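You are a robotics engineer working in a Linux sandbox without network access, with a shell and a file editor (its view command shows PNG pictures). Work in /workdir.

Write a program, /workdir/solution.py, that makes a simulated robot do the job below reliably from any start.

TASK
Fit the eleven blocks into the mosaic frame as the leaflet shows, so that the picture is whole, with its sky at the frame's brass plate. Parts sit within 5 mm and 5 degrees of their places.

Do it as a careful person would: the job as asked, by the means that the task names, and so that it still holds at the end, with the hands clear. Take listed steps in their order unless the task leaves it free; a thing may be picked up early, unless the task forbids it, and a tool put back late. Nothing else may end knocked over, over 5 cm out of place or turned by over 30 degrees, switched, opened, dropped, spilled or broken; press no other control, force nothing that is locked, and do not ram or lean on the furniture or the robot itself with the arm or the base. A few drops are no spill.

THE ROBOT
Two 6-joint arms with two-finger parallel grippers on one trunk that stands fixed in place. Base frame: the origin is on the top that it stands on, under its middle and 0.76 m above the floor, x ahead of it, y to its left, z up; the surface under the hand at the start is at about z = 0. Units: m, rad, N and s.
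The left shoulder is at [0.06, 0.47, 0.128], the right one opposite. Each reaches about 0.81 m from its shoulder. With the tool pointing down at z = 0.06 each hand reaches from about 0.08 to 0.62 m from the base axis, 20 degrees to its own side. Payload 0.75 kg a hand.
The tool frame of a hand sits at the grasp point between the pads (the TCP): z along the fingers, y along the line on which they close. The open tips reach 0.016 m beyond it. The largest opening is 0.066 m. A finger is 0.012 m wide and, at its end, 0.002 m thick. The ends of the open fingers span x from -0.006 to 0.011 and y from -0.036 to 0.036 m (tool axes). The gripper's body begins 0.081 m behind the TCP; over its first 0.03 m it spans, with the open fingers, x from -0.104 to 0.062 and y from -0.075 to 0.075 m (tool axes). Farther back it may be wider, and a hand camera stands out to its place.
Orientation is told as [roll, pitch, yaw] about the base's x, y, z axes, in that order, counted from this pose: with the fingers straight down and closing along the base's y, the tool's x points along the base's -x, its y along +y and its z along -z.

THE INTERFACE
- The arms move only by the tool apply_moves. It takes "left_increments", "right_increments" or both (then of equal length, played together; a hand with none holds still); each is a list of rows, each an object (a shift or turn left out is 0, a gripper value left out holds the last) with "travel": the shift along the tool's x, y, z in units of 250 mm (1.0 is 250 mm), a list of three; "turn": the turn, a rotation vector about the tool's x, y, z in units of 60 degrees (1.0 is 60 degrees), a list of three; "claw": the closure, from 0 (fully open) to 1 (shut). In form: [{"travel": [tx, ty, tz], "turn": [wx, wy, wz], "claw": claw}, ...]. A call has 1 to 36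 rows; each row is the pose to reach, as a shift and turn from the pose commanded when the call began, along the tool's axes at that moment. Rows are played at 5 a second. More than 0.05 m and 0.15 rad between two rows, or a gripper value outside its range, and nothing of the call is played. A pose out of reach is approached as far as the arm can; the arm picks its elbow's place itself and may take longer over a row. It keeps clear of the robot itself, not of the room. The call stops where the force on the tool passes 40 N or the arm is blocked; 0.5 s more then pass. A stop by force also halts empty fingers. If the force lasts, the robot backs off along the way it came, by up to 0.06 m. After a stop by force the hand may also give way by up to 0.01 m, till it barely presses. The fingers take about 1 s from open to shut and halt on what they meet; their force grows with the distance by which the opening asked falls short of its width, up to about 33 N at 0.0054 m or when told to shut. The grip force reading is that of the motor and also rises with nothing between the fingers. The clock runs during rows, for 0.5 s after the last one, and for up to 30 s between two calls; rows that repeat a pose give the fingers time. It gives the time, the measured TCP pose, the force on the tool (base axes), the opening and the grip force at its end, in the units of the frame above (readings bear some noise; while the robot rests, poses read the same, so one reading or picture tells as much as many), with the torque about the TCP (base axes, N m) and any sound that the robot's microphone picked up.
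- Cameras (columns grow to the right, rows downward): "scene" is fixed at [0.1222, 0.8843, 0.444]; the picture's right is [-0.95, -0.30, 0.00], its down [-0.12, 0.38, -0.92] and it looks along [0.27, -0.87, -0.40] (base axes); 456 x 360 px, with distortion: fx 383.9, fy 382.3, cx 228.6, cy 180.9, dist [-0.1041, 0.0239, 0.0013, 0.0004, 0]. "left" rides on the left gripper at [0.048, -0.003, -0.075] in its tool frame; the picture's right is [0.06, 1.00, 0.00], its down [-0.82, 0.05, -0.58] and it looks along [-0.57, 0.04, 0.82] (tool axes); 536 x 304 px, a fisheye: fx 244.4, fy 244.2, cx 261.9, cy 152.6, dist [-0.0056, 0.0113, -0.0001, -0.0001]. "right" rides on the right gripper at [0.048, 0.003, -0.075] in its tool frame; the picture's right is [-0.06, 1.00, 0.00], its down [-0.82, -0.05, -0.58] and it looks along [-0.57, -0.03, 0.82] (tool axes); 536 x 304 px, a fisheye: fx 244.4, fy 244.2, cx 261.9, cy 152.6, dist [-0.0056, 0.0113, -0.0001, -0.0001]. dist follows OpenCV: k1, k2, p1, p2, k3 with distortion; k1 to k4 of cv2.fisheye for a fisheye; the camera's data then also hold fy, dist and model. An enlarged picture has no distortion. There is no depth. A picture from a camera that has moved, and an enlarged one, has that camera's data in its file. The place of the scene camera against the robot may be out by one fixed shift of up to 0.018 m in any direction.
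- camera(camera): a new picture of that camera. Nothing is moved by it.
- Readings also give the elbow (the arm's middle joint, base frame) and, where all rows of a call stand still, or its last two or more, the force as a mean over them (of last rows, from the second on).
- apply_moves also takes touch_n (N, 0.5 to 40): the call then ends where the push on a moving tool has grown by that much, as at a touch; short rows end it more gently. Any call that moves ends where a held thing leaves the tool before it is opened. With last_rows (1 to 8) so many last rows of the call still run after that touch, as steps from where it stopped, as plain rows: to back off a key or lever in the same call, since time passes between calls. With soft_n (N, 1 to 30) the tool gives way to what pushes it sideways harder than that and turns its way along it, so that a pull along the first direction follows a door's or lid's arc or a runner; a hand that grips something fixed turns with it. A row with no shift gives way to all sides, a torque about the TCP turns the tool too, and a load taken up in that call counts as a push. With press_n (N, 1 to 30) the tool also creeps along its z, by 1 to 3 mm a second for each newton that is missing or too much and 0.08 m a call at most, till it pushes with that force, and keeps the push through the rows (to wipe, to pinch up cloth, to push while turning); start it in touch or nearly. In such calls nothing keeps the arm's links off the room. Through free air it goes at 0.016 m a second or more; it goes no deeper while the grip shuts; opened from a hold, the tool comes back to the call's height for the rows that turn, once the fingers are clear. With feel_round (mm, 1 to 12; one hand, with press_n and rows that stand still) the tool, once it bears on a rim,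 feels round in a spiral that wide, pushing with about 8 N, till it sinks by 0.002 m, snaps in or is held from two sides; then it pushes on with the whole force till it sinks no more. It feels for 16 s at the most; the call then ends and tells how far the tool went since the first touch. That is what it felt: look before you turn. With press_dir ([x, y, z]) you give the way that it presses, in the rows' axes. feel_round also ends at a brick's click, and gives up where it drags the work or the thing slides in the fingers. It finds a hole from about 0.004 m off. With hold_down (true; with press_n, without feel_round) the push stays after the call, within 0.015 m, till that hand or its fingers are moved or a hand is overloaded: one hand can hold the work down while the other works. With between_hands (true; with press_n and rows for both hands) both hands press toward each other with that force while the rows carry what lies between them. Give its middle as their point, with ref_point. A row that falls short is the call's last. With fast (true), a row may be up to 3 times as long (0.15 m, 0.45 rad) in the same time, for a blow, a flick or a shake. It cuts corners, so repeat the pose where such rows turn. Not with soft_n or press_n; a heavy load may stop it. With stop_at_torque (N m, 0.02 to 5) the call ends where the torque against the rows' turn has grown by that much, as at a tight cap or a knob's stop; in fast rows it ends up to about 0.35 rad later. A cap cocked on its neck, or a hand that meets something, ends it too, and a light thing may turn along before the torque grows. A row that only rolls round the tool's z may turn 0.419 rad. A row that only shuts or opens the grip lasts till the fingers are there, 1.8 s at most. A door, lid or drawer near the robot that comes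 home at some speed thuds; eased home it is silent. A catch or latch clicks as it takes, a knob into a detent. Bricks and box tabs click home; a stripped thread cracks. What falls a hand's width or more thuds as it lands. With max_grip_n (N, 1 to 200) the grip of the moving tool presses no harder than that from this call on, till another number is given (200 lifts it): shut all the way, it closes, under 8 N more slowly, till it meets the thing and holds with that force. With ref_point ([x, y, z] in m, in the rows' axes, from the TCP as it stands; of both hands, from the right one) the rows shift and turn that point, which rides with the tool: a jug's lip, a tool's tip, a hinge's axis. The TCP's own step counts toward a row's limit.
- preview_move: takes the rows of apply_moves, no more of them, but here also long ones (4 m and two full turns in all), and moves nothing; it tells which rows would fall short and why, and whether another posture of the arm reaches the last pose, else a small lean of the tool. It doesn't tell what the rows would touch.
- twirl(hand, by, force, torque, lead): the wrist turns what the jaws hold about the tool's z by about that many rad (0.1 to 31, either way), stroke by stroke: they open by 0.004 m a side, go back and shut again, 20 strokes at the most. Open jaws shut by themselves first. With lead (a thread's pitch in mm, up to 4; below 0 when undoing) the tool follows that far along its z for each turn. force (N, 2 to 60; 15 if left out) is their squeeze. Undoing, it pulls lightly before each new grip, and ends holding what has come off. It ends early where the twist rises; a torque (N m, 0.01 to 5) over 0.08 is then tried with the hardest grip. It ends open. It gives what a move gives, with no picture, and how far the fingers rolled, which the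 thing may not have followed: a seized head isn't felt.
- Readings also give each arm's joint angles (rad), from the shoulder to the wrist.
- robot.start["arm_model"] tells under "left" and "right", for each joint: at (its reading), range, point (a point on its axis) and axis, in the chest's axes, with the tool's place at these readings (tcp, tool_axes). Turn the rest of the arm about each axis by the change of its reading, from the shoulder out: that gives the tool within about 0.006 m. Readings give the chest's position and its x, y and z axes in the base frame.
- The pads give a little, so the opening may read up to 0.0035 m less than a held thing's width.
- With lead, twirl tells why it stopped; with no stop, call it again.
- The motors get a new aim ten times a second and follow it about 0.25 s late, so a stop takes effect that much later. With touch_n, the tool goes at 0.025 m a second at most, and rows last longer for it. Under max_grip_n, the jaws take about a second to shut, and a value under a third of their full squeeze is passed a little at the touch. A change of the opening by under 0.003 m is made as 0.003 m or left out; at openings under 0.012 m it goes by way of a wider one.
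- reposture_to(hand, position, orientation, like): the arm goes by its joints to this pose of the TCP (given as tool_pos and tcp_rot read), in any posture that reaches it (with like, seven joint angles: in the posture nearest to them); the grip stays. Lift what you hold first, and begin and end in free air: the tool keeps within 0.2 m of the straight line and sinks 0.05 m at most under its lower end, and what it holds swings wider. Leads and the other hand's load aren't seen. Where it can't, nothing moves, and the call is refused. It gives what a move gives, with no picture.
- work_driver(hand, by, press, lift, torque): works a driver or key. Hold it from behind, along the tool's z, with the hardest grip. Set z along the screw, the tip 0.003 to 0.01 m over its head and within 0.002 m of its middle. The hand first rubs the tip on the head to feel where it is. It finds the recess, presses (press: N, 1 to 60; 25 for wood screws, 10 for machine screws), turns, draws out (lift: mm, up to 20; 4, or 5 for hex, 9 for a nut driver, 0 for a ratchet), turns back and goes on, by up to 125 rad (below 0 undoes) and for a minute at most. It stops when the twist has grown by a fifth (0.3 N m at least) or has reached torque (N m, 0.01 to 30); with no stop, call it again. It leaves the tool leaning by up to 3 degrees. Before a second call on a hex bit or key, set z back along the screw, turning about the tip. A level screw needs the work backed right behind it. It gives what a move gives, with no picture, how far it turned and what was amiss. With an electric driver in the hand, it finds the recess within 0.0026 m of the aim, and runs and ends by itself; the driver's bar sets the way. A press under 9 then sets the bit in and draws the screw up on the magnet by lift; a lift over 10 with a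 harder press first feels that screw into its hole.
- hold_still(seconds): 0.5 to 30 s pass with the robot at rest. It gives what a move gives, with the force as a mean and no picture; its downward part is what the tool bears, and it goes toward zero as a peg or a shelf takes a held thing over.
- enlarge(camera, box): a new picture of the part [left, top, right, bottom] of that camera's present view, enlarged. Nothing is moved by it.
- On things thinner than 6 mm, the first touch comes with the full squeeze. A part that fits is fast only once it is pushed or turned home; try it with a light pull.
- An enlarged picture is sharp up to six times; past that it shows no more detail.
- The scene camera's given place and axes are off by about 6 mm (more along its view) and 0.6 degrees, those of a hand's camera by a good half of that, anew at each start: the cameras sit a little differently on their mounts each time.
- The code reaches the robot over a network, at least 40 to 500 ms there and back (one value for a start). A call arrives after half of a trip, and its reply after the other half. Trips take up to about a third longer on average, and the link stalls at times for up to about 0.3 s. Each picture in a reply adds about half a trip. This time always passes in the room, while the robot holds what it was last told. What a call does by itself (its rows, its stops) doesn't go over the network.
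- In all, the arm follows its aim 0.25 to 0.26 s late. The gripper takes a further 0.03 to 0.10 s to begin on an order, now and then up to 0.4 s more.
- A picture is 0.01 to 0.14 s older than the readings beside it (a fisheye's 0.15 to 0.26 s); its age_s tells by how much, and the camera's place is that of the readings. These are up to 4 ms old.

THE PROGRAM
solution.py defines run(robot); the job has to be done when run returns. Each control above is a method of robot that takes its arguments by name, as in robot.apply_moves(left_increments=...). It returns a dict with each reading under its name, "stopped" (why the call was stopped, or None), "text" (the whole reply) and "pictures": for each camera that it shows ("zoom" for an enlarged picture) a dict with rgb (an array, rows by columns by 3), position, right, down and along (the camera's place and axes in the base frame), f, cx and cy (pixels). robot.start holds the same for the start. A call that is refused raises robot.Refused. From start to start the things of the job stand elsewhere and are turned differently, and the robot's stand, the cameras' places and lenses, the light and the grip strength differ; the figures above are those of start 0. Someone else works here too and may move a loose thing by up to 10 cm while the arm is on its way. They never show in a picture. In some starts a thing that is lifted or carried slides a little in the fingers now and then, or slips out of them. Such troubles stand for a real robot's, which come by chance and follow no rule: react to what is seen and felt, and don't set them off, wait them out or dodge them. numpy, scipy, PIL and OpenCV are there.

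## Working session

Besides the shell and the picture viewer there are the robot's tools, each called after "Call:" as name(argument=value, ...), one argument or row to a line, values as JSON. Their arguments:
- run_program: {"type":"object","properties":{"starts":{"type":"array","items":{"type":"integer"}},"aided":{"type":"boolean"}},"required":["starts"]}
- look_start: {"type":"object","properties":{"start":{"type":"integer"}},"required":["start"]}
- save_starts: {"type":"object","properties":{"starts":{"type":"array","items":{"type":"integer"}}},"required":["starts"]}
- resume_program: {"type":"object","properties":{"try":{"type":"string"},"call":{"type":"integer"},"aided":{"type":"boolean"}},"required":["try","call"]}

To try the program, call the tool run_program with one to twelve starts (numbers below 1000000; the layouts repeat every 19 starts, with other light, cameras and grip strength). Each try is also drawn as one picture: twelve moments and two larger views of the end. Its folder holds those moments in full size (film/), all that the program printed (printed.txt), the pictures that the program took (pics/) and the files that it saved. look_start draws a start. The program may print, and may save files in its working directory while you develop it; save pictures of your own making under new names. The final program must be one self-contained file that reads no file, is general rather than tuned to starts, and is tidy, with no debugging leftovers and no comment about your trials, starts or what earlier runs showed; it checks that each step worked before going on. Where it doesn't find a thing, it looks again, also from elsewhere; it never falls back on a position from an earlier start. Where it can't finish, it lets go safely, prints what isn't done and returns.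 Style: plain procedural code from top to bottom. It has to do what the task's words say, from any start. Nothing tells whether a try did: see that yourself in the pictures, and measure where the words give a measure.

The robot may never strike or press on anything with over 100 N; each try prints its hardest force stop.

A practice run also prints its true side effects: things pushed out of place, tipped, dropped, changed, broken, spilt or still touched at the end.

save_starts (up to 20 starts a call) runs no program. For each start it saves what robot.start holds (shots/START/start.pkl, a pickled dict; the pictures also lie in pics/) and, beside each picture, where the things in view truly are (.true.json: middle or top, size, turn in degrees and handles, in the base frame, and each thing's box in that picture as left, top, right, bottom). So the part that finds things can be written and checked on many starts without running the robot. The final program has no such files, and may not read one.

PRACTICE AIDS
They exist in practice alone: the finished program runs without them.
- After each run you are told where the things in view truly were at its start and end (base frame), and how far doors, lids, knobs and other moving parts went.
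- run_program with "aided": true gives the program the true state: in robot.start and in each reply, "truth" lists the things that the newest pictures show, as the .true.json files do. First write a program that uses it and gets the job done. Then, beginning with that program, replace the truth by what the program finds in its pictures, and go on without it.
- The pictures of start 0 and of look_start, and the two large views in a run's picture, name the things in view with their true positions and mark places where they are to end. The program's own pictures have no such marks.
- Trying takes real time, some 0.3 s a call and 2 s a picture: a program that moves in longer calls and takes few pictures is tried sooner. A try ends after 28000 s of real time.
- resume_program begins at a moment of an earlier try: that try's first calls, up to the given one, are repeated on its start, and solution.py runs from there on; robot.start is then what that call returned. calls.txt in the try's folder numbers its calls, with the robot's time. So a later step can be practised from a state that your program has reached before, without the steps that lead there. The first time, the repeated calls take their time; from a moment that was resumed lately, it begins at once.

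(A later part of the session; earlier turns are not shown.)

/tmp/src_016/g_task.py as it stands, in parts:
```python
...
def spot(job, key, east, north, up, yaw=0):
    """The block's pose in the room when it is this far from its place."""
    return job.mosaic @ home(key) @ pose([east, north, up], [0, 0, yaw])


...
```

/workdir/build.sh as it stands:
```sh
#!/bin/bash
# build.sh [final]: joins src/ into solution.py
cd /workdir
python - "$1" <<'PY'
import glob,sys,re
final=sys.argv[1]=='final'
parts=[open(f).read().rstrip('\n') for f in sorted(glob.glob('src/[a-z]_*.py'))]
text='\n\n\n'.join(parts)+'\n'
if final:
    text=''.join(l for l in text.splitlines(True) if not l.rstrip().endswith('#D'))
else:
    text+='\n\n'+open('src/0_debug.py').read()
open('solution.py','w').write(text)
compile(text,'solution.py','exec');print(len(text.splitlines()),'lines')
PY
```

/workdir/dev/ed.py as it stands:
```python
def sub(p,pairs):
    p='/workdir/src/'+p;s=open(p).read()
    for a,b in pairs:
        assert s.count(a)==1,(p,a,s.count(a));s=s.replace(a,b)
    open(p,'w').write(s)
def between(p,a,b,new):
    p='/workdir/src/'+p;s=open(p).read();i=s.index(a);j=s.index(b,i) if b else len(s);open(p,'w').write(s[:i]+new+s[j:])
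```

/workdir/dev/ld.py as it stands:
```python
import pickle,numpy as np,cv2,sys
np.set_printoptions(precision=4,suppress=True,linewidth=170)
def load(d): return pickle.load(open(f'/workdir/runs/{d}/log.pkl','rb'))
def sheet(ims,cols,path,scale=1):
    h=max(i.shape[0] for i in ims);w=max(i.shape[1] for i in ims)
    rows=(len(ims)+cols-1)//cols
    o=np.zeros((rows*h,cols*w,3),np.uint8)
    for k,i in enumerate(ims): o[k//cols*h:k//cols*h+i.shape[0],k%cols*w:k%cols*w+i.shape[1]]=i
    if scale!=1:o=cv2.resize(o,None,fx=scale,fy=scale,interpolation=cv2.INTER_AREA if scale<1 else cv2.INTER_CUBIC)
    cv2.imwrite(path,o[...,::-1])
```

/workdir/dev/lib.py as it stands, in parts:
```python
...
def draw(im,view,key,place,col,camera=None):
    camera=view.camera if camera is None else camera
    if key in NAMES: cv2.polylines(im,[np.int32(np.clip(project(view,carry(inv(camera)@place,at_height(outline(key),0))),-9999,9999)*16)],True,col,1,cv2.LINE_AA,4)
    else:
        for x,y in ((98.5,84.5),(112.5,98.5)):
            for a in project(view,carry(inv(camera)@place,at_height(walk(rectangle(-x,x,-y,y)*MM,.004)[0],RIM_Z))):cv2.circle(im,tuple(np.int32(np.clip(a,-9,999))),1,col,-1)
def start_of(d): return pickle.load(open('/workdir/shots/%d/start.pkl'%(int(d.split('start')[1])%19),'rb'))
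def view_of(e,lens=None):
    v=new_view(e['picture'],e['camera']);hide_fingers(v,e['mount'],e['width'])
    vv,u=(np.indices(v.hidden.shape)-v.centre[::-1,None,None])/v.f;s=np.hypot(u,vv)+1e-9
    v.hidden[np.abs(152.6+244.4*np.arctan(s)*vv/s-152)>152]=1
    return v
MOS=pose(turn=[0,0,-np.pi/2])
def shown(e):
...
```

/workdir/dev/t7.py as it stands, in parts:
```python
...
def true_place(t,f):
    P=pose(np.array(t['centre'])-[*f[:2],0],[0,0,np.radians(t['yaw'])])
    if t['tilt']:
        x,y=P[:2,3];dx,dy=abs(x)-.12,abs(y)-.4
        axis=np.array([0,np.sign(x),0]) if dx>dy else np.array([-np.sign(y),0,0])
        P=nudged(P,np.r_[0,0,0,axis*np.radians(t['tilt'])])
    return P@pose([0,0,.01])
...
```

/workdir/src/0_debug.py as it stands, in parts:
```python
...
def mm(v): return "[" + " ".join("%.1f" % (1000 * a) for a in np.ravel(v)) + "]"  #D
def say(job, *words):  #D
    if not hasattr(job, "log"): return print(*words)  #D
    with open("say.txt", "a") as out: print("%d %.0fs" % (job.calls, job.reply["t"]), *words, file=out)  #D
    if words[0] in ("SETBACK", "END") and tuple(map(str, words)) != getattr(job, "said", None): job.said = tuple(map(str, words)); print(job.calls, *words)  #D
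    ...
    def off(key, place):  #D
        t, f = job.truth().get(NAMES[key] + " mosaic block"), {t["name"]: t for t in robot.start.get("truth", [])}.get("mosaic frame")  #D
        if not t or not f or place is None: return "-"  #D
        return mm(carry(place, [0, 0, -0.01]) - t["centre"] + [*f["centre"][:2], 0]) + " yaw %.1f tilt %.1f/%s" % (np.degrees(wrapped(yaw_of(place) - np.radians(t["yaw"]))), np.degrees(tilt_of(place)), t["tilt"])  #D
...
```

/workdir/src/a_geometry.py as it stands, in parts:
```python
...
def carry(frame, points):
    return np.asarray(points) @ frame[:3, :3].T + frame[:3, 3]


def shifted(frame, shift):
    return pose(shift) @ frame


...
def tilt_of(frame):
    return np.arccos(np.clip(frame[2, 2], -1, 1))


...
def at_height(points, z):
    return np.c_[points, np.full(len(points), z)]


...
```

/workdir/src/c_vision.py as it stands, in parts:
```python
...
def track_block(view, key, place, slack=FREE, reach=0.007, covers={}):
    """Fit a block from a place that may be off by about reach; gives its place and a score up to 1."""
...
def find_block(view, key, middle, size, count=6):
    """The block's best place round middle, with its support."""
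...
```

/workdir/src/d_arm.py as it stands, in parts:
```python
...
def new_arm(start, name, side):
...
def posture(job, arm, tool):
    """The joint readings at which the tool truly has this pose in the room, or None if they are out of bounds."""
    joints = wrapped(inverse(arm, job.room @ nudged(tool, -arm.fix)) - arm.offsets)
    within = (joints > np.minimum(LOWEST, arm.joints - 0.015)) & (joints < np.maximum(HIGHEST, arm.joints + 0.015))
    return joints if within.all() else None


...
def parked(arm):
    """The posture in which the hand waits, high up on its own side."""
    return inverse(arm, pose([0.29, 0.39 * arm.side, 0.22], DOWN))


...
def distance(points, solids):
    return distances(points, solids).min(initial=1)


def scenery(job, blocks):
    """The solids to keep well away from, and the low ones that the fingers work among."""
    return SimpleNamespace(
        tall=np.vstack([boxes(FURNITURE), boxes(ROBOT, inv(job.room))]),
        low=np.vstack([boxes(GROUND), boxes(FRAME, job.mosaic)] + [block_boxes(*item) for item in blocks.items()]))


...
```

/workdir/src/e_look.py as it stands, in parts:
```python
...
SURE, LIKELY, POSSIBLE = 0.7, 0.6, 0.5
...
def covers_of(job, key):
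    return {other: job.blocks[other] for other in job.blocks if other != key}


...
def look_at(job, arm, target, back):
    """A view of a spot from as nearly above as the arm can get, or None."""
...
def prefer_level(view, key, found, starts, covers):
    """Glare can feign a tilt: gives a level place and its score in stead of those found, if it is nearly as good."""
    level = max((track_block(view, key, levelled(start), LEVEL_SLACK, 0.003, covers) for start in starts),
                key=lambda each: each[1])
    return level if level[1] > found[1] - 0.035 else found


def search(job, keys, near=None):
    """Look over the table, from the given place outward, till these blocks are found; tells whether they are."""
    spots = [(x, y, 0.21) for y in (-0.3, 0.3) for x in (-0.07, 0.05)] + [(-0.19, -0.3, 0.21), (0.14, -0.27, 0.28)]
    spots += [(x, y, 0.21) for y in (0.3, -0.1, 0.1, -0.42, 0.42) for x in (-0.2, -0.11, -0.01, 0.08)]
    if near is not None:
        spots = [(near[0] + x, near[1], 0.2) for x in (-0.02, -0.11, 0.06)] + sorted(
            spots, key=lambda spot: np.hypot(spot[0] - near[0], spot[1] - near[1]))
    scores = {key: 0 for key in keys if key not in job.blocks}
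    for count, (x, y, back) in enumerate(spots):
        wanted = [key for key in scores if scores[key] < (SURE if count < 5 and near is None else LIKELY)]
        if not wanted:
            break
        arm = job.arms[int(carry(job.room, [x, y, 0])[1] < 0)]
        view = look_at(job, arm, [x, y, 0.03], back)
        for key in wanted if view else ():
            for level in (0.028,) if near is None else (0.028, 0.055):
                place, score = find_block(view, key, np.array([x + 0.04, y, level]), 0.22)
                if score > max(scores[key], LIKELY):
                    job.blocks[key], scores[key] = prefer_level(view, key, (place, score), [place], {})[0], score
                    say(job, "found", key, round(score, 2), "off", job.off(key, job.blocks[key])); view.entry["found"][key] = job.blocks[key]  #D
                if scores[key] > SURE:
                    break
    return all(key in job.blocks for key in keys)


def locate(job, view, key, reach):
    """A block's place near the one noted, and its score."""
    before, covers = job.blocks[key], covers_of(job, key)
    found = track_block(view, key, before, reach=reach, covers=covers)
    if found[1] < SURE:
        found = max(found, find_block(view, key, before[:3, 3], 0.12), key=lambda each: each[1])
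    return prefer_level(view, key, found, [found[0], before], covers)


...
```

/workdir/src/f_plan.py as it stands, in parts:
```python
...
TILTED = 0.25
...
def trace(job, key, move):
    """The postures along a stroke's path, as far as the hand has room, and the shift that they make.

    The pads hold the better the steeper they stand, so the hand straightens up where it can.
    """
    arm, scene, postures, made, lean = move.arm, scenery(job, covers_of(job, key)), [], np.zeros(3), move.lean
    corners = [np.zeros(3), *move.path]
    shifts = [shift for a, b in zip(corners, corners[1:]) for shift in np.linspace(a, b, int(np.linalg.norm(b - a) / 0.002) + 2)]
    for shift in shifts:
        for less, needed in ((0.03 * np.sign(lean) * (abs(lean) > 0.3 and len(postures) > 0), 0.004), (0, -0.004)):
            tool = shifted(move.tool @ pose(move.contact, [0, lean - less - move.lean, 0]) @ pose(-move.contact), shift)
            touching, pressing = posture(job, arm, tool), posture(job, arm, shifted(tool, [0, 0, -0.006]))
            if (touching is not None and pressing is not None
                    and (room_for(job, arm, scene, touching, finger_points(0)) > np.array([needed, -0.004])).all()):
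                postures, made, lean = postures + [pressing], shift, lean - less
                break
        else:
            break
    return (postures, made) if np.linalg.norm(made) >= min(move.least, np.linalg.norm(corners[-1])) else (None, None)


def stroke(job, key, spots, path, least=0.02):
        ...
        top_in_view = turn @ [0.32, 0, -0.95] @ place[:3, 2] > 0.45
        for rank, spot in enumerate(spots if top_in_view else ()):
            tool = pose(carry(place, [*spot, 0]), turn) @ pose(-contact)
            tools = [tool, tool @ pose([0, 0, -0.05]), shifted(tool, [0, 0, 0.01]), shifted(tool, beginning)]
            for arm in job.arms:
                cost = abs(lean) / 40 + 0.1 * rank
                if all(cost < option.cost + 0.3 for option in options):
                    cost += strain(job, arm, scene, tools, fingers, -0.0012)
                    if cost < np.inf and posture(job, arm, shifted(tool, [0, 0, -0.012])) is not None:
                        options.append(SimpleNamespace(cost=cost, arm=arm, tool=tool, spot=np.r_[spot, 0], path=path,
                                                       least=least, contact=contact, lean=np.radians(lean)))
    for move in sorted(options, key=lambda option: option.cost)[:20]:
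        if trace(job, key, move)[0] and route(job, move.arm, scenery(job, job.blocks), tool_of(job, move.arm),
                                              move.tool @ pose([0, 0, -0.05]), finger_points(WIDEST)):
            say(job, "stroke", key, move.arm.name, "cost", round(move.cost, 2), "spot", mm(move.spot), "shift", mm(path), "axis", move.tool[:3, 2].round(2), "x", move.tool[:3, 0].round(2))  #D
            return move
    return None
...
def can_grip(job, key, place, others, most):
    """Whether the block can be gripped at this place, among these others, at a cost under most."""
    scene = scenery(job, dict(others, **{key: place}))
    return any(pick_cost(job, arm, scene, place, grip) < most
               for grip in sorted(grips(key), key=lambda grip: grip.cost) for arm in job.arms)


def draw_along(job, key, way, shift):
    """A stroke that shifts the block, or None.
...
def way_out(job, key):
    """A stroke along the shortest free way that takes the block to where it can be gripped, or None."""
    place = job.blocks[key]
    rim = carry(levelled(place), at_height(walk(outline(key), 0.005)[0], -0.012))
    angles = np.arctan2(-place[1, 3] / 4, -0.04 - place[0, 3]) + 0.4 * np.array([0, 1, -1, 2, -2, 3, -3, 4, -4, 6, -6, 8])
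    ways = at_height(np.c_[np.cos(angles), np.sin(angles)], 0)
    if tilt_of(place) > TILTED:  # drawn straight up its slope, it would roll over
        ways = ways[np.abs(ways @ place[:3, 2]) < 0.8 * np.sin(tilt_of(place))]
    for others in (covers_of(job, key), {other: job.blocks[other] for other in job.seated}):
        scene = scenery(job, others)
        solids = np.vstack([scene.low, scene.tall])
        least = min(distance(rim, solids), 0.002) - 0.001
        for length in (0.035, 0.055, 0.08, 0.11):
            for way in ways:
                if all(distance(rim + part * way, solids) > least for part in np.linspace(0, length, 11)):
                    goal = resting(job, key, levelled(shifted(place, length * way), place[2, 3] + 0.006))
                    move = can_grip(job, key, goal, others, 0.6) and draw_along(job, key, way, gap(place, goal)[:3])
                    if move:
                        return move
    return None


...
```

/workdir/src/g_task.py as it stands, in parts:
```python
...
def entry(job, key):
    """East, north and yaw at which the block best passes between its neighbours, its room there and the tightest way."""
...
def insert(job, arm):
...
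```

Call:
resume_program(
  try="026_start39",
  call=67,
  aided=true,
)

```text
start 39: the program ran to its end; ended at 239 s after 41 calls; force stops 0; side effects: mosaic middling is still touched; picture: runs/027_start39/film.png
truly, at the start (base frame, m): square mosaic block middle [0.279, -0.428, 0.015], turned 165.0 degrees; short mosaic block middle [0.365, -0.362, 0.019], turned -102.0 degrees; middling mosaic block middle [0.479, -0.317, 0.015], turned 0.0 degrees; corner mosaic block middle [0.267, -0.269, 0.019], turned -126.0 degrees; hook mosaic block middle [0.292, -0.185, 0.019], turned -89.0 degrees; tee mosaic block middle [0.419, 0.17, 0.019], turned 95.0 degrees; notched mosaic block middle [0.275, 0.28, 0.019], turned -67.0 degrees; thick mosaic block middle [0.431, -0.208, 0.019], turned 72.0 degrees; long mosaic block middle [0.269, 0.395, 0.019], turned 45.0 degrees; zigzag mosaic block middle [0.275, 0.176, 0.019], turned -65.0 degrees; boot mosaic block middle [0.408, 0.273, 0.019], turned 90.0 degrees; drying box door middle [0.501, -0.226, 0.127], turned to -0.0 degrees (shut 0.0, open 110.0); mosaic frame middle [0.35, 0.0, 0.021], turned -90.0 degrees; mosaic work board middle [0.35, 0.0, 0.008], turned -90.0 degrees; mosaic leaflet middle [0.555, 0.18, 0.143], turned -90.0 degrees; drying box knob middle [0.494, -0.404, 0.08], turned to -35.0 degrees (shut -35.0, open 35.0)
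truly, at the end (base frame, m): square mosaic block middle [0.279, -0.428, 0.015], turned 165.0 degrees; short mosaic block middle [0.365, -0.362, 0.019], turned -102.0 degrees; middling mosaic block middle [0.433, -0.28, 0.019], turned 3.0 degrees; corner mosaic block middle [0.267, -0.269, 0.019], turned -126.0 degrees; hook mosaic block middle [0.292, -0.185, 0.019], turned -89.0 degrees; tee mosaic block middle [0.419, 0.17, 0.019], turned 95.0 degrees; notched mosaic block middle [0.275, 0.28, 0.019], turned -67.0 degrees; thick mosaic block middle [0.43, -0.204, 0.019], turned 73.0 degrees; long mosaic block middle [0.269, 0.395, 0.019], turned 45.0 degrees; zigzag mosaic block middle [0.275, 0.176, 0.019], turned -65.0 degrees; boot mosaic block middle [0.408, 0.273, 0.019], turned 90.0 degrees; drying box door middle [0.501, -0.226, 0.127], turned to -0.0 degrees (shut 0.0, open 110.0); paint cup middle [0.42, 0.45, 0.03], turned -90.0 degrees; drying box cord middle [0.471, -0.54, 0.031]; mosaic frame middle [0.35, 0.0, 0.021], turned -90.0 degrees; mosaic work board middle [0.35, 0.0, 0.008], turned -90.0 degrees
truly, parts that move: drying box door turns from 0 (shut) to 110 (open) degrees: -0 at the start, -0 to -0 on the way, -0 at the end; drying box knob turns from -35 (shut) to 35 (open) degrees: -35 at the start, -35 to -35 on the way, -35 at the end
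0 10 [ -0.2 -15.2   0.1] 46.3 [  0. -15.   0.] (0, 4.0) [5.1, 9.1, 13.9]
0 10 [4.4 4.4 0. ] 46.3 [4. 4. 0.] (0, 3.0) [-8.3, -8.7, 16.8]
0 5 [-3.4 -6.7  0. ] 46.3 [-3. -6.  0.] (0, 4.0) [6.1, 8.0, 12.8]
0 5 [4.4 6.5 0. ] 46.3 [4. 6. 0.] (0, 3.0) [-5.1, -7.5, 15.4]
0 2 [-4.5 -6.   0.1] 46.4 [-4. -6.  0.] (0, 4.0) [4.9, 8.0, 12.9]
0 2 [4.  4.7 0.1] 46.5 [3. 5. 0.] (0, 3.0) [-7.5, -8.6, 15.4]
0.003 10 [-4.  -7.   0.2] 46.7 [-4. -6.  0.] (0, 4.0) [7.2, 7.2, 9.2]
0.003 10 [ 2.4  8.2 -0.2] 46.5 [2. 8. 0.] (0, 3.0) [-5.7, -7.9, 10.3]
0.003 5 [-3.3 -7.7  0. ] 46.5 [-3. -8.  0.] (0, 4.0) [4.5, 8.1, 10.3]
0.003 5 [4.  6.8 0. ] 46.5 [4. 7. 0.] (0, 3.0) [-5.5, -8.7, 12.2]
0.003 2 [-4.6 -8.5  0. ] 46.5 [-3. -7.  0.] (0, 3.0) [5.2, 7.1, 10.4]
0.003 2 [ 4.9  8.  -0.1] 46.4 [4. 8. 0.] (0, 3.0) [-5.3, -8.9, 13.1]
0.002 10 [-4.6 -9.7  0.2] 46.7 [-3. -9.  0.] (0, 3.0) [5.9, 7.3, 8.1]
0.002 10 [ 2.8 11.1 -0.1] 46.6 [ 2. 11.  0.] (0, 3.0) [-4.6, -7.9, 9.0]
0.002 5 [-3.6 -9.4  0. ] 46.6 [-2. -8.  0.] (0, 3.0) [5.9, 7.3, 8.8]
0.002 5 [2.8 9.2 0. ] 46.6 [2. 9. 0.] (0, 3.0) [-5.9, -8.7, 9.2]
0.002 2 [ -2.6 -10.2   0. ] 46.6 [ 0. -5.  0.] (0, 3.0) [5.3, 8.0, 9.1]
0.002 2 [4.  9.2 0.1] 46.7 [4. 9. 0.] (0, 3.0) [-4.8, -6.8, 9.0]
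```

```bash
cd /workdir && cat > solution.py <<'E'
import numpy as np
from scipy.spatial.transform import Rotation as R
DOWN=np.diag([-1.,1,-1])
def run(robot):
    r=robot.start
    Rt=R.from_euler('xyz',r['right_tcp_rot']).as_matrix()@DOWN
    def show(r):
        p=robot.enlarge(camera='right',box=[100,0,430,304])
        m={t['name']:t for t in p.get('truth',[])}.get('middling mosaic block',{})
        return np.array(r['right_tool_pos'])*1000,np.array(m.get('centre',[0,0,0]))*1000,m.get('tilt'),m.get('yaw')
    a=show(r)
    for i in range(10):
        r=robot.apply_moves(right_increments=[dict(travel=(Rt.T@np.array([-.0025*k,0,0])/.25).tolist()) for k in (1,2,2)])
        b=show(r);print((b[0]-a[0]).round(1),(b[1]-a[1]).round(),b[2:],r['right_wrist_force'])
E
```

```text
(no output)
```

Call:
resume_program(
  try="026_start39",
  call=67,
  aided=true,
)

```text
start 39: the program ran to its end; ended at 198 s after 21 calls; force stops 0; side effects: mosaic middling is still touched; picture: runs/028_start39/film.png
truly, at the start (base frame, m): square mosaic block middle [0.279, -0.428, 0.015], turned 165.0 degrees; short mosaic block middle [0.365, -0.362, 0.019], turned -102.0 degrees; middling mosaic block middle [0.479, -0.317, 0.015], turned 0.0 degrees; corner mosaic block middle [0.267, -0.269, 0.019], turned -126.0 degrees; hook mosaic block middle [0.292, -0.185, 0.019], turned -89.0 degrees; tee mosaic block middle [0.419, 0.17, 0.019], turned 95.0 degrees; notched mosaic block middle [0.275, 0.28, 0.019], turned -67.0 degrees; thick mosaic block middle [0.431, -0.208, 0.019], turned 72.0 degrees; long mosaic block middle [0.269, 0.395, 0.019], turned 45.0 degrees; zigzag mosaic block middle [0.275, 0.176, 0.019], turned -65.0 degrees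; boot mosaic block middle [0.408, 0.273, 0.019], turned 90.0 degrees; drying box door middle [0.501, -0.226, 0.127], turned to -0.0 degrees (shut 0.0, open 110.0); mosaic frame middle [0.35, 0.0, 0.021], turned -90.0 degrees; mosaic work board middle [0.35, 0.0, 0.008], turned -90.0 degrees; mosaic leaflet middle [0.555, 0.18, 0.143], turned -90.0 degrees; drying box knob middle [0.494, -0.404, 0.08], turned to -35.0 degrees (shut -35.0, open 35.0)
truly, at the end (base frame, m): square mosaic block middle [0.279, -0.428, 0.015], turned 165.0 degrees; short mosaic block middle [0.365, -0.362, 0.019], turned -102.0 degrees; middling mosaic block middle [0.384, -0.281, 0.019], turned 4.0 degrees; hook mosaic block middle [0.292, -0.185, 0.019], turned -89.0 degrees; tee mosaic block middle [0.419, 0.17, 0.019], turned 95.0 degrees; notched mosaic block middle [0.275, 0.28, 0.019], turned -67.0 degrees; thick mosaic block middle [0.43, -0.204, 0.019], turned 73.0 degrees; long mosaic block middle [0.269, 0.395, 0.019], turned 45.0 degrees; zigzag mosaic block middle [0.275, 0.176, 0.019], turned -65.0 degrees; boot mosaic block middle [0.408, 0.273, 0.019], turned 90.0 degrees; drying box door middle [0.501, -0.226, 0.127], turned to -0.0 degrees (shut 0.0, open 110.0); paint cup middle [0.42, 0.45, 0.03], turned -90.0 degrees; mosaic frame middle [0.35, 0.0, 0.021], turned -90.0 degrees; mosaic work board middle [0.35, 0.0, 0.008], turned -90.0 degrees; drying box cord middle [0.471, -0.54, 0.031]; glue bowl middle [0.42, 0.565, 0.021], turned -90.0 degrees
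truly, parts that move: drying box door turns from 0 (shut) to 110 (open) degrees: -0 at the start, -0 to -0 on the way, -0 at the end; drying box knob turns from -35 (shut) to 35 (open) degrees: -35 at the start, -35 to -35 on the way, -35 at the end
[0.1 0.3 0. ] [0. 0. 0.] (0, 4.0) [5.4, 3.4, 13.5]
[-2.8 -0.3  0.2] [-2. -1.  0.] (0, 4.0) [10.3, 5.2, 11.9]
[-6.3 -1.2  0.3] [-6. -1.  0.] (0, 4.0) [10.1, 4.2, 12.1]
[-11.4  -1.7   0.3] [-11.  -2.   0.] (0, 4.0) [9.1, 3.9, 11.0]
[-17.2  -2.2   0.6] [-17.  -3.   0.] (0, 4.0) [9.8, 2.9, 11.0]
[-21.1  -2.4   0.4] [-21.  -3.   0.] (0, 4.0) [9.4, 3.4, 12.0]
[-25.9  -2.4   0.3] [-26.  -3.   0.] (0, 4.0) [9.0, 4.4, 11.5]
[-30.6  -2.3   0.2] [-31.  -3.   0.] (0, 4.0) [9.2, 3.7, 12.5]
[-36.5  -2.3   0.3] [-37.  -3.   0.] (0, 4.0) [9.6, 3.8, 11.2]
[-40.8  -2.3   0.3] [-41.  -3.   0.] (0, 4.0) [9.8, 3.9, 11.1]
```

```bash
cd /workdir && cat > dev/p1.py <<'E'
from lib import *
L=load(sys.argv[1])
c=0;M={}
for e in L:
    c+=1
    if e['tag']=='view': c=e['call']; M[c]=e
    else: M[c]=e
for k in range(int(sys.argv[2]),int(sys.argv[3])+1):
    e=M.get(k)
    if e and e['tag']=='move': print(k,e['t'],mm(e['command']),mm(carry(e['tool'],TIP)),e['force'],e['width'],e['text'][:300])
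    elif e: print(k,'view',[(n[:4],t['centre'],t['tilt']) for n,t in e['truth'].items() if len(sys.argv)>4 and n.startswith(sys.argv[4])])
E
cd dev; python3 p1.py 026_start39 61 84 middl; grep -E "^(6[0-9]|7[0-2]) " ../runs/026_start39/say.txt | cut -c1-160
```

```text
61 view [('midd', [0.423, -0.279, 0.019], 0)]
62 174.2 [657.7 404.5 1565.6 -286.9 1080.0 -1883.9] [71.6 -262.9 78.4] [-4.2, -4.5, 0.1] 0.0656 
63 view [('midd', [0.423, -0.279, 0.019], 0)]
64 176.5 [657.7 404.5 1565.6 -286.9 1080.0 -1883.9] [71.9 -263.2 78.5] [-3.2, -3.1, -1.0] 0.0 
65 178.4 [628.7 477.2 1623.7 -307.1 955.5 -1876.3] [80.9 -269.8 37.8] [1.8, 1.3, 3.2] 0.0 
66 179.5 [629.8 483.0 1618.8 -301.5 948.7 -1879.9] [80.1 -270.2 33.8] [-4.0, -3.5, 1.6] 0.0 
67 181.2 [631.4 501.4 1641.0 -314.4 915.2 -1864.0] [83.1 -268.7 31.1] [-1.6, -0.4, 16.3] 0.0 
68 186.0 [699.0 413.5 1744.9 -325.9 893.0 -1786.3] [51.3 -265.5 29.5] [5.2, 2.6, 3.7] 0.0 
69 187.1 [689.3 373.2 1732.4 -325.0 915.0 -1797.1] [50.6 -264.7 41.3] [4.5, 3.8, -3.5] 0.0 
70 188.2 [686.6 360.4 1691.4 -313.6 975.2 -1812.5] [50.9 -266.4 52.7] [0.7, 0.5, -4.6] 0.0 
71 190.3 [702.8 325.0 1667.4 -305.1 1035.1 -1818.8] [46.9 -263.2 73.6] [0.6, 0.7, -5.1] 0.0659 
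72 view [('midd', [0.418, -0.277, 0.019], 0)]
73 194.0 [621.3 347.9 1642.4 -269.4 1015.3 -2095.0] [67.5 -277.9 78.8] [-5.8, -4.1, -1.1] 0.0659 
74 view [('midd', [0.418, -0.277, 0.019], 0)]
75 196.3 [621.3 347.9 1642.4 -269.4 1015.3 -2095.0] [68.5 -276.4 79.2] [-4.7, -3.8, -0.4] 0.0 
76 198.2 [598.3 429.8 1695.1 -290.0 893.1 -2082.7] [77.0 -281.2 37.5] [0.8, 1.4, 2.4] 0.0 
77 199.3 [600.0 435.8 1690.3 -285.2 886.3 -2088.4] [76.5 -281.5 33.3] [-4.7, -3.6, 1.8] 0.0 
78 200.4 [600.1 413.8 1691.2 -285.8 885.1 -2082.9] [78.0 -280.0 34.4] [4.2, 2.8, -3.9] 0.0 
79 202.2 [601.0 455.1 1712.5 -298.0 851.4 -2070.2] [80.0 -278.9 31.0] [-3.8, -0.3, 15.3] 0.0 
80 206.9 [670.8 369.7 1815.4 -314.2 828.1 -1987.4] [50.6 -277.2 32.1] [6.3, 2.2, 7.0] 0.0 
81 208.0 [655.4 319.8 1803.5 -315.6 843.1 -1998.6] [49.4 -275.8 43.7] [4.3, 2.6, -3.4] 0.0 
82 209.1 [652.7 306.1 1761.5 -302.3 906.0 -2015.3] [50.3 -276.7 55.9] [1.0, -0.1, -5.0] 0.0 
83 211.2 [668.4 266.6 1740.7 -293.4 966.9 -2022.0] [45.2 -274.2 76.5] [1.5, 0.4, -4.7] 0.0659 
84 view [('midd', [0.402, -0.275, 0.019], 0)]
61 170s   sight m 0.76 moved [18.8 7.1 0.9 -0.0 -0.0 -4.5] off [1.2 -1.3 -0.3] yaw -0.1 tilt 0.0/0
61 170s stroke m right cost 0.4 spot [3.9 13.1 0.0] shift [-34.6 5.2 0.0] axis [ 0.18 -0.1  -0.98] x [ 0.85 -0.49  0.21]
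63 174s   sight m 0.87 moved [-0.2 0.0 0.4 -0.3 0.0 2.2] off [1.0 -1.2 0.2] yaw 0.0 tilt 0.0/0
65 178s       inch [0.4 0.5 -2.6 -1.9 -1.7 1.9] step [0.0 6.5 0.0 0.0 -5.5 0.0] [0.0 0.0 0.0 0.0 0.0 0.0]
67 181s   pressed [1.9 0.6 0.9 3.3 -12.5 -2.4] [-1.6, -0.4, 16.3]
68 186s   dragged [-34.6 5.2 0.0] [-30.0 3.8 -0.6 4.3 -15.3 -6.3] [5.2, 2.6, 3.7]
68 186s       inch [0.0 0.0 12.0 0.0 0.0 0.0] step [0.0 -31.1 0.0 3.2 15.2 -9.4] [0.0 0.0 0.0 0.0 0.0 0.0]
72 190s   sight m 0.85 moved [29.5 -3.2 0.4 0.1 0.0 14.7] off [0.9 -1.2 0.6] yaw -0.2 tilt 0.0/0
72 190s stroke m right cost 0.3 spot [3.9 -1.0 0.0] shift [-34.5 5.9 -1.0] axis [ 0.2  -0.07 -0.98] x [ 0.92 -0.33  0.21]
```

```bash
cd /workdir/dev && sed -n 1,25p t7.py && cat >> lib.py <<'E'
def job_at(d,call=None):
    L=load(d);st=start_of(d);V=[e for e in L if e['tag']=='view' and (call is None or e['call']<=call)];e=V[-1]
    job=SimpleNamespace(arms=[new_arm(st,'left',1),new_arm(st,'right',-1)],room=e['room'],mosaic=MOS,blocks=dict(e['blocks'],**e['found']),seated=list(e['seated']),tried=[],lost={},attempts=Counter(),shoves=Counter(),presses=Counter())
    for a in job.arms:
        m=[v for v in V if v['hand']==a.name][-1];a.offsets=m['offsets'];a.mount=m['mount'];a.joints=a.command=m['joints'] if m is e else parked(a)
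        if m is e: a.held,a.hold,a.width=e['held'],e['hold'],e['width']
    return job
E
python3 - <<'E'
from ed import *
sub('f_plan.py',[("posture(job, arm, shifted(tool, [0, 0, -0.006]))\n            if (touching","posture(job, arm, shifted(tool, [0, 0, -press]))\n            if (touching"),
("    for shift in shifts:\n","    for count, shift in enumerate(shifts):\n        press = min(0.006 + 0.0015 * count, 0.013)\n"),
("(abs(lean) > 0.3 and len(postures) > 0)","(abs(lean) > 0.3 and count > 0)"),
("shifted(tool, [0, 0, -0.012])) is not None","shifted(tool, [0, 0, -0.013])) is not None"),
("The pads hold the better the steeper they stand, so the hand straightens up where it can.","The pads hold the better the steeper and the harder they bear, so the hand straightens up and presses as it goes.")])
E
cat > t17.py <<'E'
from lib import *
job=job_at(sys.argv[1]);k=sys.argv[2];print(mm(job.blocks[k][:3,3]),np.degrees(tilt_of(job.blocks[k])),job.blocks[k][:3,2],list(job.blocks))
o=stroke
def stroke(job,key,spots,path,least=.02):
    t=time.time();r=o(job,key,spots,path,least);print('try',mm(path),mm(spots),bool(r),round(time.time()-t,1));return r
print(can_grip(job,k,job.blocks[k],{},np.inf));import lib;lib.stroke=stroke
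lib.way_out(job,k)
E
python3 t17.py 026_start20 m; grep -E "found|calib" ../runs/026_start20/say.txt | cut -c1-140
```

```text
import pickle,time,sys,os,glob
for _f in sorted(glob.glob('/workdir/src/[a-f]_*.py'))+['/workdir/src/0_debug.py']: exec(compile(open(_f).read(),_f,'exec'))
import json
def layout(s):
    T={}
    for c in ('scene','left','right'):
        for t in json.load(open(f'/workdir/shots/{s}/pics/000_{c}.true.json'))['things']:T[t['name']]=t
    return T
def true_place(t,f):
    P=pose(np.array(t['centre'])-[*f[:2],0],[0,0,np.radians(t['yaw'])])
    if t['tilt']:
        x,y=P[:2,3];dx,dy=abs(x)-.12,abs(y)-.4
        axis=np.array([0,np.sign(x),0]) if dx>dy else np.array([-np.sign(y),0,0])
        P=nudged(P,np.r_[0,0,0,axis*np.radians(t['tilt'])])
    return P@pose([0,0,.01])
def fake(s):
    S=pickle.load(open(f'/workdir/shots/{s}/start.pkl','rb'));T=layout(s);f=T['mosaic frame']['centre']
    job=SimpleNamespace(robot=SimpleNamespace(start=S),room=pose([*f[:2],0]),mosaic=pose(turn=[0,0,-np.pi/2]),arms=[new_arm(S,'left',1),new_arm(S,'right',-1)],seated=[],tried=[],calls=0,reply=S)
    job.blocks={k:true_place(T[n+' mosaic block'],f) for k,n in NAMES.items()}
    for a in job.arms:a.joints=inverse(a,pose([.29,.39*a.side,.22],DOWN))
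    return job
if __name__=='__main__':
  for s in map(int,sys.argv[1:]):
    job=fake(s);print('start',s,job.room[:2,3]);t0=time.time()
    for k in NAMES:
[136.0 -318.1 27.7] 32.682772609038246 [ 0.5397 -0.0171  0.8417] ['S', 'h', 'c', 'k', 'P', 'N', 'Z', 'L', 'B', 'T', 'm']
False
try [-10.1 0.3 -2.2 -88.6 -76.7 -2.2] [-6.0 0.2 -6.0 14.2 -6.0 -13.8 -6.0 28.2] False 2.8
try [-10.1 0.3 -2.2 -88.6 -76.7 -2.2] [-6.0 0.2 -6.0 14.2 -6.0 -13.8 -6.0 28.2] False 2.4
12 30s calibrated left 3 [1.3 -0.0 -2.9 -3.3 5.6 -37.6] [348.2 -1.3 -0.1 -0.0 -0.0 -1.5]
23 62s calibrated right 3 [-15.0 -14.4 14.5 62.6 6.1 14.7] [346.1 1.0 -0.2 0.1 -0.1 -5.5]
25 67s found S 0.81 off [1.8 -0.1 5.4] yaw -0.7 tilt 9.7/9
25 67s found h 0.79 off [1.1 -2.1 4.3] yaw -1.2 tilt 0.0/0
25 67s found c 0.65 off [3.3 -2.8 1.0] yaw -0.3 tilt 0.0/0
25 67s found k 0.75 off [3.6 -3.0 -0.8] yaw -0.3 tilt 0.0/0
25 67s found P 0.76 off [-1.8 -5.4 6.8] yaw -0.5 tilt 0.0/0
30 96s found N 0.77 off [-2.0 -1.6 -2.0] yaw 0.1 tilt 0.0/0
30 96s found Z 0.88 off [-2.0 -2.0 -1.7] yaw -0.2 tilt 0.0/0
30 96s found L 0.76 off [-1.7 -0.5 -3.2] yaw 0.2 tilt 0.0/0
30 96s found B 0.88 off [-1.3 -1.5 -2.1] yaw -0.1 tilt 0.0/0
32 105s found T 0.94 off [-1.9 -1.3 -0.4] yaw 0.1 tilt 0.0/0
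35 114s found c 0.79 off [3.5 -4.1 0.0] yaw -0.3 tilt 0.0/0
87 223s found m 0.67 off [1.6 -0.9 4.3] yaw 0.1 tilt 32.7/33
```

```bash
cd /workdir/dev && python3 - <<'E'
from ed import *
sub('f_plan.py',[('''    if tilt_of(place) > TILTED:  # drawn straight up its slope, it would roll over
''','''    tilted = tilt_of(place) > TILTED
    if tilted:  # drawn straight up its slope, it would roll over
'''),
("for length in (0.035, 0.055, 0.08, 0.11):","for length in (0.06,) if tilted else (0.035, 0.055, 0.08, 0.11):"),
('''                    move = can_grip(job, key, goal, others, 0.6) and draw_along(job, key, way, gap(place, goal)[:3])
''','''                    useful = tilted or can_grip(job, key, goal, others, 0.6)
                    move = useful and draw_along(job, key, way, gap(place, goal)[:3])
''')])
E
python3 t17.py 026_start20 m; cat > t18.py <<'E'
from lib import *
from t7 import true_place
L=load(sys.argv[1]);k=sys.argv[2];ims=[]
f=[t for t in json.load(open('/workdir/shots/%d/pics/000_scene.true.json'%(int(sys.argv[1].split('start')[1])%19)))['things'] if t['name']=='mosaic frame'][0]['centre']
for e in L:
    if e['tag']=='view' and int(sys.argv[3])<=e['call']<=int(sys.argv[4]) and NAMES[k]+' mosaic block' in e['truth']:
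        v=view_of(e);P=true_place(e['truth'][NAMES[k]+' mosaic block'],f)
        p,s=track_block(v,k,P,reach=.012);q,s2=find_block(v,k,P[:3,3]*[1,1,0]+[0,0,.028],.12)
        print(e['call'],'from truth %.2f'%s,mm(gap(P,p)),'find %.2f'%s2,mm(gap(P,q)[:3]))
        im=shown(e);draw(im,v,k,p,(255,0,0));ims.append(im)
sheet(ims[:6],3,'../v/a.png',1)
E
sed -i '1a import json' t18.py; python3 t18.py 026_start20 m 24 90
```

```text
[136.0 -318.1 27.7] 32.682772609038246 [ 0.5397 -0.0171  0.8417] ['S', 'h', 'c', 'k', 'P', 'N', 'Z', 'L', 'B', 'T', 'm']
False
stroke m right cost 1.59 spot [-6.0 14.2 0.0] shift [-10.1 0.3 2.8 -50.8 44.4 2.8] axis [ 0.6  -0.22 -0.77] x [ 0.72 -0.26  0.64]
try [-10.1 0.3 2.8 -50.8 44.4 2.8] [-6.0 0.2 -6.0 14.2 -6.0 -13.8 -6.0 -27.8] True 2.6
25 from truth 0.38 [-1.5 -3.2 5.8 33.8 -133.3 0.0] find 0.38 [-120.6 -46.7 7.2]
27 from truth 0.62 [0.9 -1.2 4.6 15.1 -18.5 6.5] find 0.60 [0.5 -1.0 4.6]
30 from truth 0.00 [0.0 0.0 0.0 0.0 0.0 0.0] find 0.00 [0.0 0.0 4.6]
32 from truth 0.00 [0.0 0.0 0.0 0.0 0.0 0.0] find 0.00 [0.0 0.0 4.6]
35 from truth 0.16 [-7.1 -1.6 12.3 -64.4 -67.1 -108.5] find 0.44 [-111.3 -50.3 8.0]
37 from truth 0.44 [-1.1 -0.2 8.3 24.2 -166.8 -50.0] find 0.51 [-4.3 0.4 19.7]
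40 from truth 0.00 [0.0 0.0 0.0 0.0 0.0 0.0] find 0.00 [0.0 0.0 4.6]
42 from truth 0.00 [0.0 0.0 0.0 0.0 0.0 0.0] find 0.00 [0.0 0.0 4.6]
44 from truth 0.00 [0.0 0.0 0.0 0.0 0.0 0.0] find 0.00 [0.0 0.0 4.6]
46 from truth 0.00 [0.0 0.0 0.0 0.0 0.0 0.0] find 0.00 [0.0 0.0 4.6]
49 from truth 0.12 [3.9 -0.7 -0.9 -13.7 40.9 -31.9] find 0.33 [-107.1 95.1 1.3]
51 from truth 0.00 [0.0 0.0 0.0 0.0 0.0 0.0] find 0.32 [-120.2 115.3 12.7]
53 from truth 0.00 [0.0 0.0 0.0 0.0 0.0 -0.0] find 0.43 [-107.4 -61.6 -5.0]
55 from truth 0.55 [-6.0 9.2 16.4 59.5 -49.5 40.6] find 0.32 [-117.8 92.2 12.9]
58 from truth 0.00 [0.0 0.0 0.0 0.0 0.0 0.0] find 0.00 [0.0 0.0 4.6]
60 from truth 0.00 [0.0 0.0 0.0 0.0 0.0 0.0] find 0.00 [0.0 0.0 4.6]
62 from truth 0.00 [0.0 0.0 0.0 0.0 0.0 0.0] find 0.00 [0.0 0.0 4.6]
64 from truth 0.00 [0.0 0.0 0.0 0.0 0.0 0.0] find 0.34 [-10.9 117.5 1.9]
67 from truth 0.30 [-17.7 -10.4 17.7 -130.0 -48.1 -148.3] find 0.48 [-120.1 -50.3 9.2]
69 from truth 0.27 [-7.2 -7.4 8.0 -3.7 -122.6 -28.8] find 0.47 [-118.6 -49.2 8.3]
71 from truth 0.47 [-4.2 -4.2 6.9 -158.0 -114.7 -68.0] find 0.44 [-119.7 -45.7 4.5]
73 from truth 0.44 [-2.7 -3.1 11.7 -99.2 -67.5 -32.8] find 0.28 [-118.8 93.7 3.4]
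76 from truth 0.00 [0.0 0.0 0.0 0.0 0.0 0.0] find 0.00 [0.0 0.0 4.6]
78 from truth 0.00 [0.0 0.0 0.0 0.0 0.0 0.0] find 0.00 [0.0 0.0 4.6]
80 from truth 0.00 [0.0 0.0 0.0 0.0 0.0 0.0] find 0.00 [0.0 0.0 4.6]
82 from truth 0.00 [0.0 0.0 0.0 0.0 0.0 0.0] find 0.00 [0.0 0.0 4.6]
85 from truth 0.51 [-0.5 -3.2 6.0 42.1 -60.5 39.2] find 0.40 [-119.7 -47.0 6.7]
87 from truth 0.67 [1.5 -1.1 4.4 18.4 -3.6 -3.4] find 0.67 [1.5 -1.1 4.3]
90 from truth 0.00 [0.0 0.0 0.0 0.0 0.0 0.0] find 0.00 [0.0 0.0 4.6]
```

View /workdir/v/a.png

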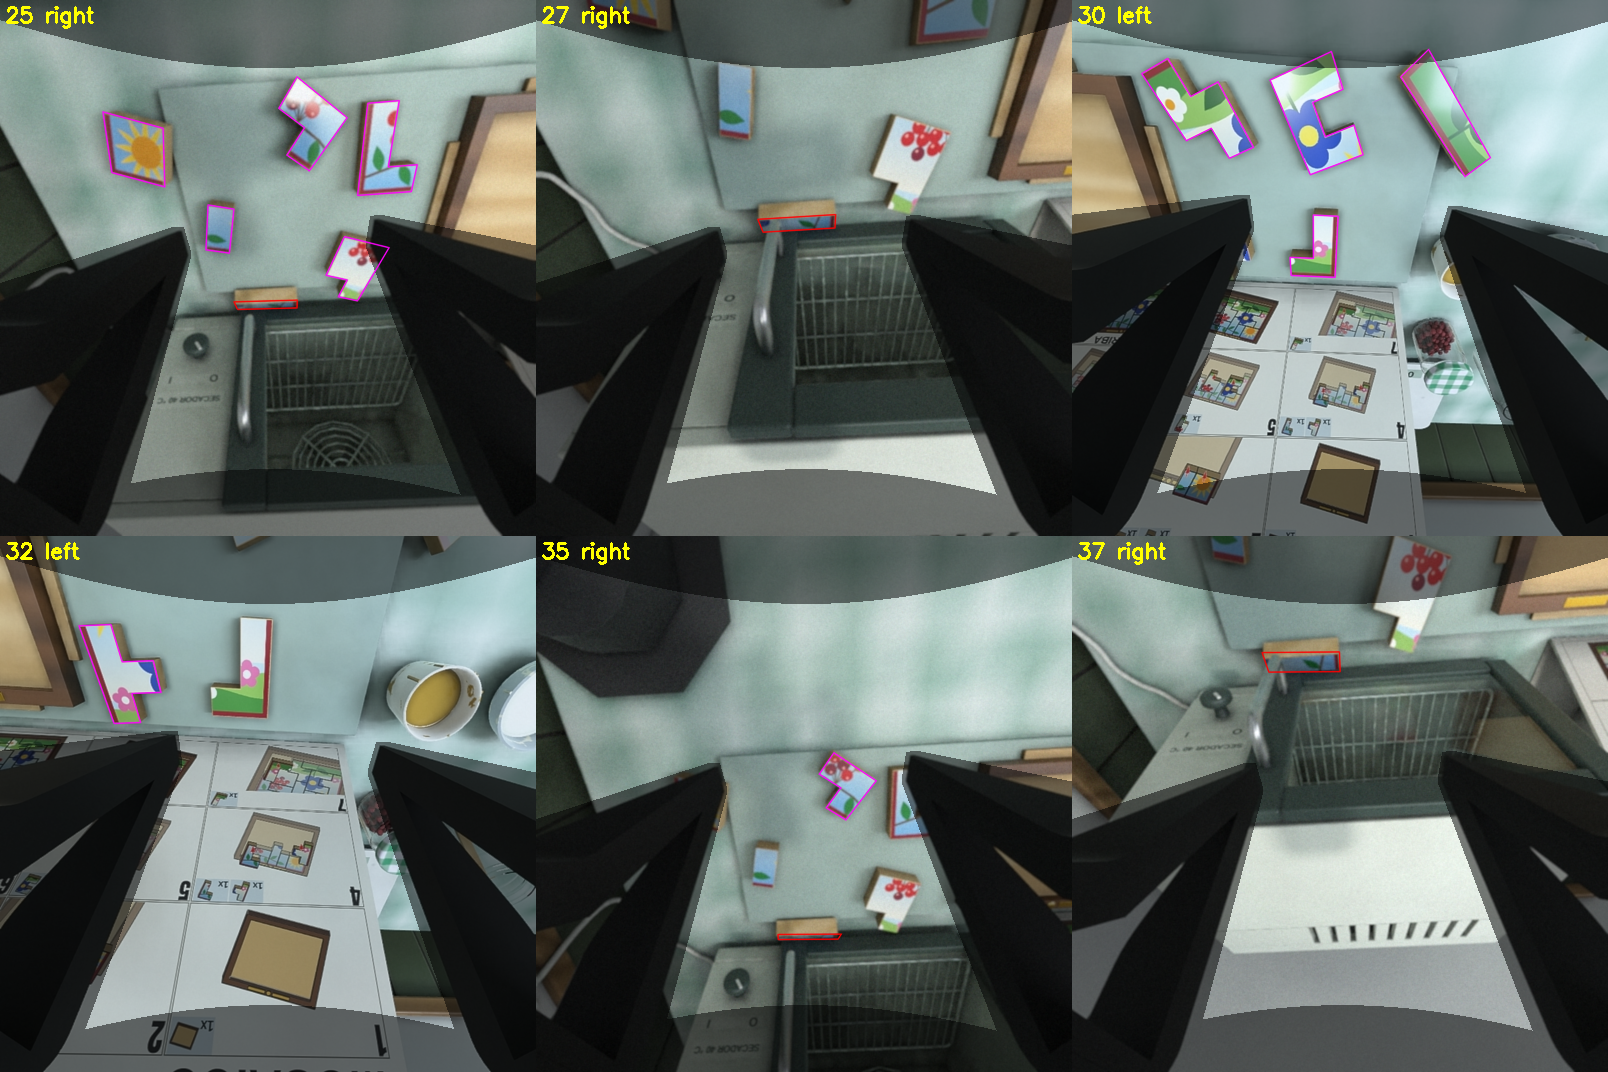

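```bash
cd /workdir/dev && python3 - <<'E'
from ed import *
between('e_look.py','def search','def locate','''def is_free(job, key, place):
    """Whether nothing else is known to be at this place of the block."""
    scene = scenery(job, covers_of(job, key))
    return distance(carry(place, at_height(CELLS[key], -0.003)), np.vstack([scene.low, scene.tall])) > 0


def search(job, keys, near=None):
    """Look over the table, from the given place outward, till these blocks are found; tells whether they are.

    A doubtful find gets a closer look, and stands only if no view gives a better one.
    """
    spots = [(x, y, 0.21) for y in (-0.3, 0.3) for x in (-0.07, 0.05)] + [(-0.19, -0.3, 0.21), (0.14, -0.27, 0.28)]
    spots += [(x, y, 0.21) for y in (0.3, -0.1, 0.1, -0.42, 0.42) for x in (-0.2, -0.11, -0.01, 0.08)]
    if near is not None:
        spots = [(near[0] + x, near[1], 0.2) for x in (-0.02, -0.11, 0.06)] + sorted(
            spots, key=lambda spot: np.hypot(spot[0] - near[0], spot[1] - near[1]))
    scores, doubtful = {key: POSSIBLE for key in keys if key not in job.blocks}, {}
    for count, (x, y, back) in enumerate(spots):
        wanted = [key for key in scores if scores[key] < (SURE if count < 5 and near is None else LIKELY)]
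        if not wanted:
            break
        arm = job.arms[int(carry(job.room, [x, y, 0])[1] < 0)]
        view = look_at(job, arm, [x, y, 0.03], back)
        for key in wanted if view else ():
            for level in (0.028,) if near is None else (0.028, 0.055):
                place, score = find_block(view, key, np.array([x + 0.04, y, level]), 0.22)
                if score > max(scores[key], LIKELY):
                    job.blocks[key], scores[key] = prefer_level(view, key, (place, score), [place], {})[0], score
                    say(job, "found", key, round(score, 2), "off", job.off(key, job.blocks[key])); view.entry["found"][key] = job.blocks[key]  #D
                elif score > scores[key] and is_free(job, key, place):
                    doubtful[key], scores[key] = place, score
                    spots.insert(max(count + 1, 4), (place[0, 3] - 0.02, place[1, 3], 0.15))
                    say(job, "doubtful", key, round(score, 2), "off", job.off(key, place))  #D
                if scores[key] > SURE:
                    break
    job.blocks.update({key: place for key, place in doubtful.items() if key not in job.blocks and is_free(job, key, place)})
    return all(key in job.blocks for key in keys)


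''')
sub('e_look.py',[("in stead","instead")])
E
cd .. && ./build.sh
```

```text
1879 lines
```

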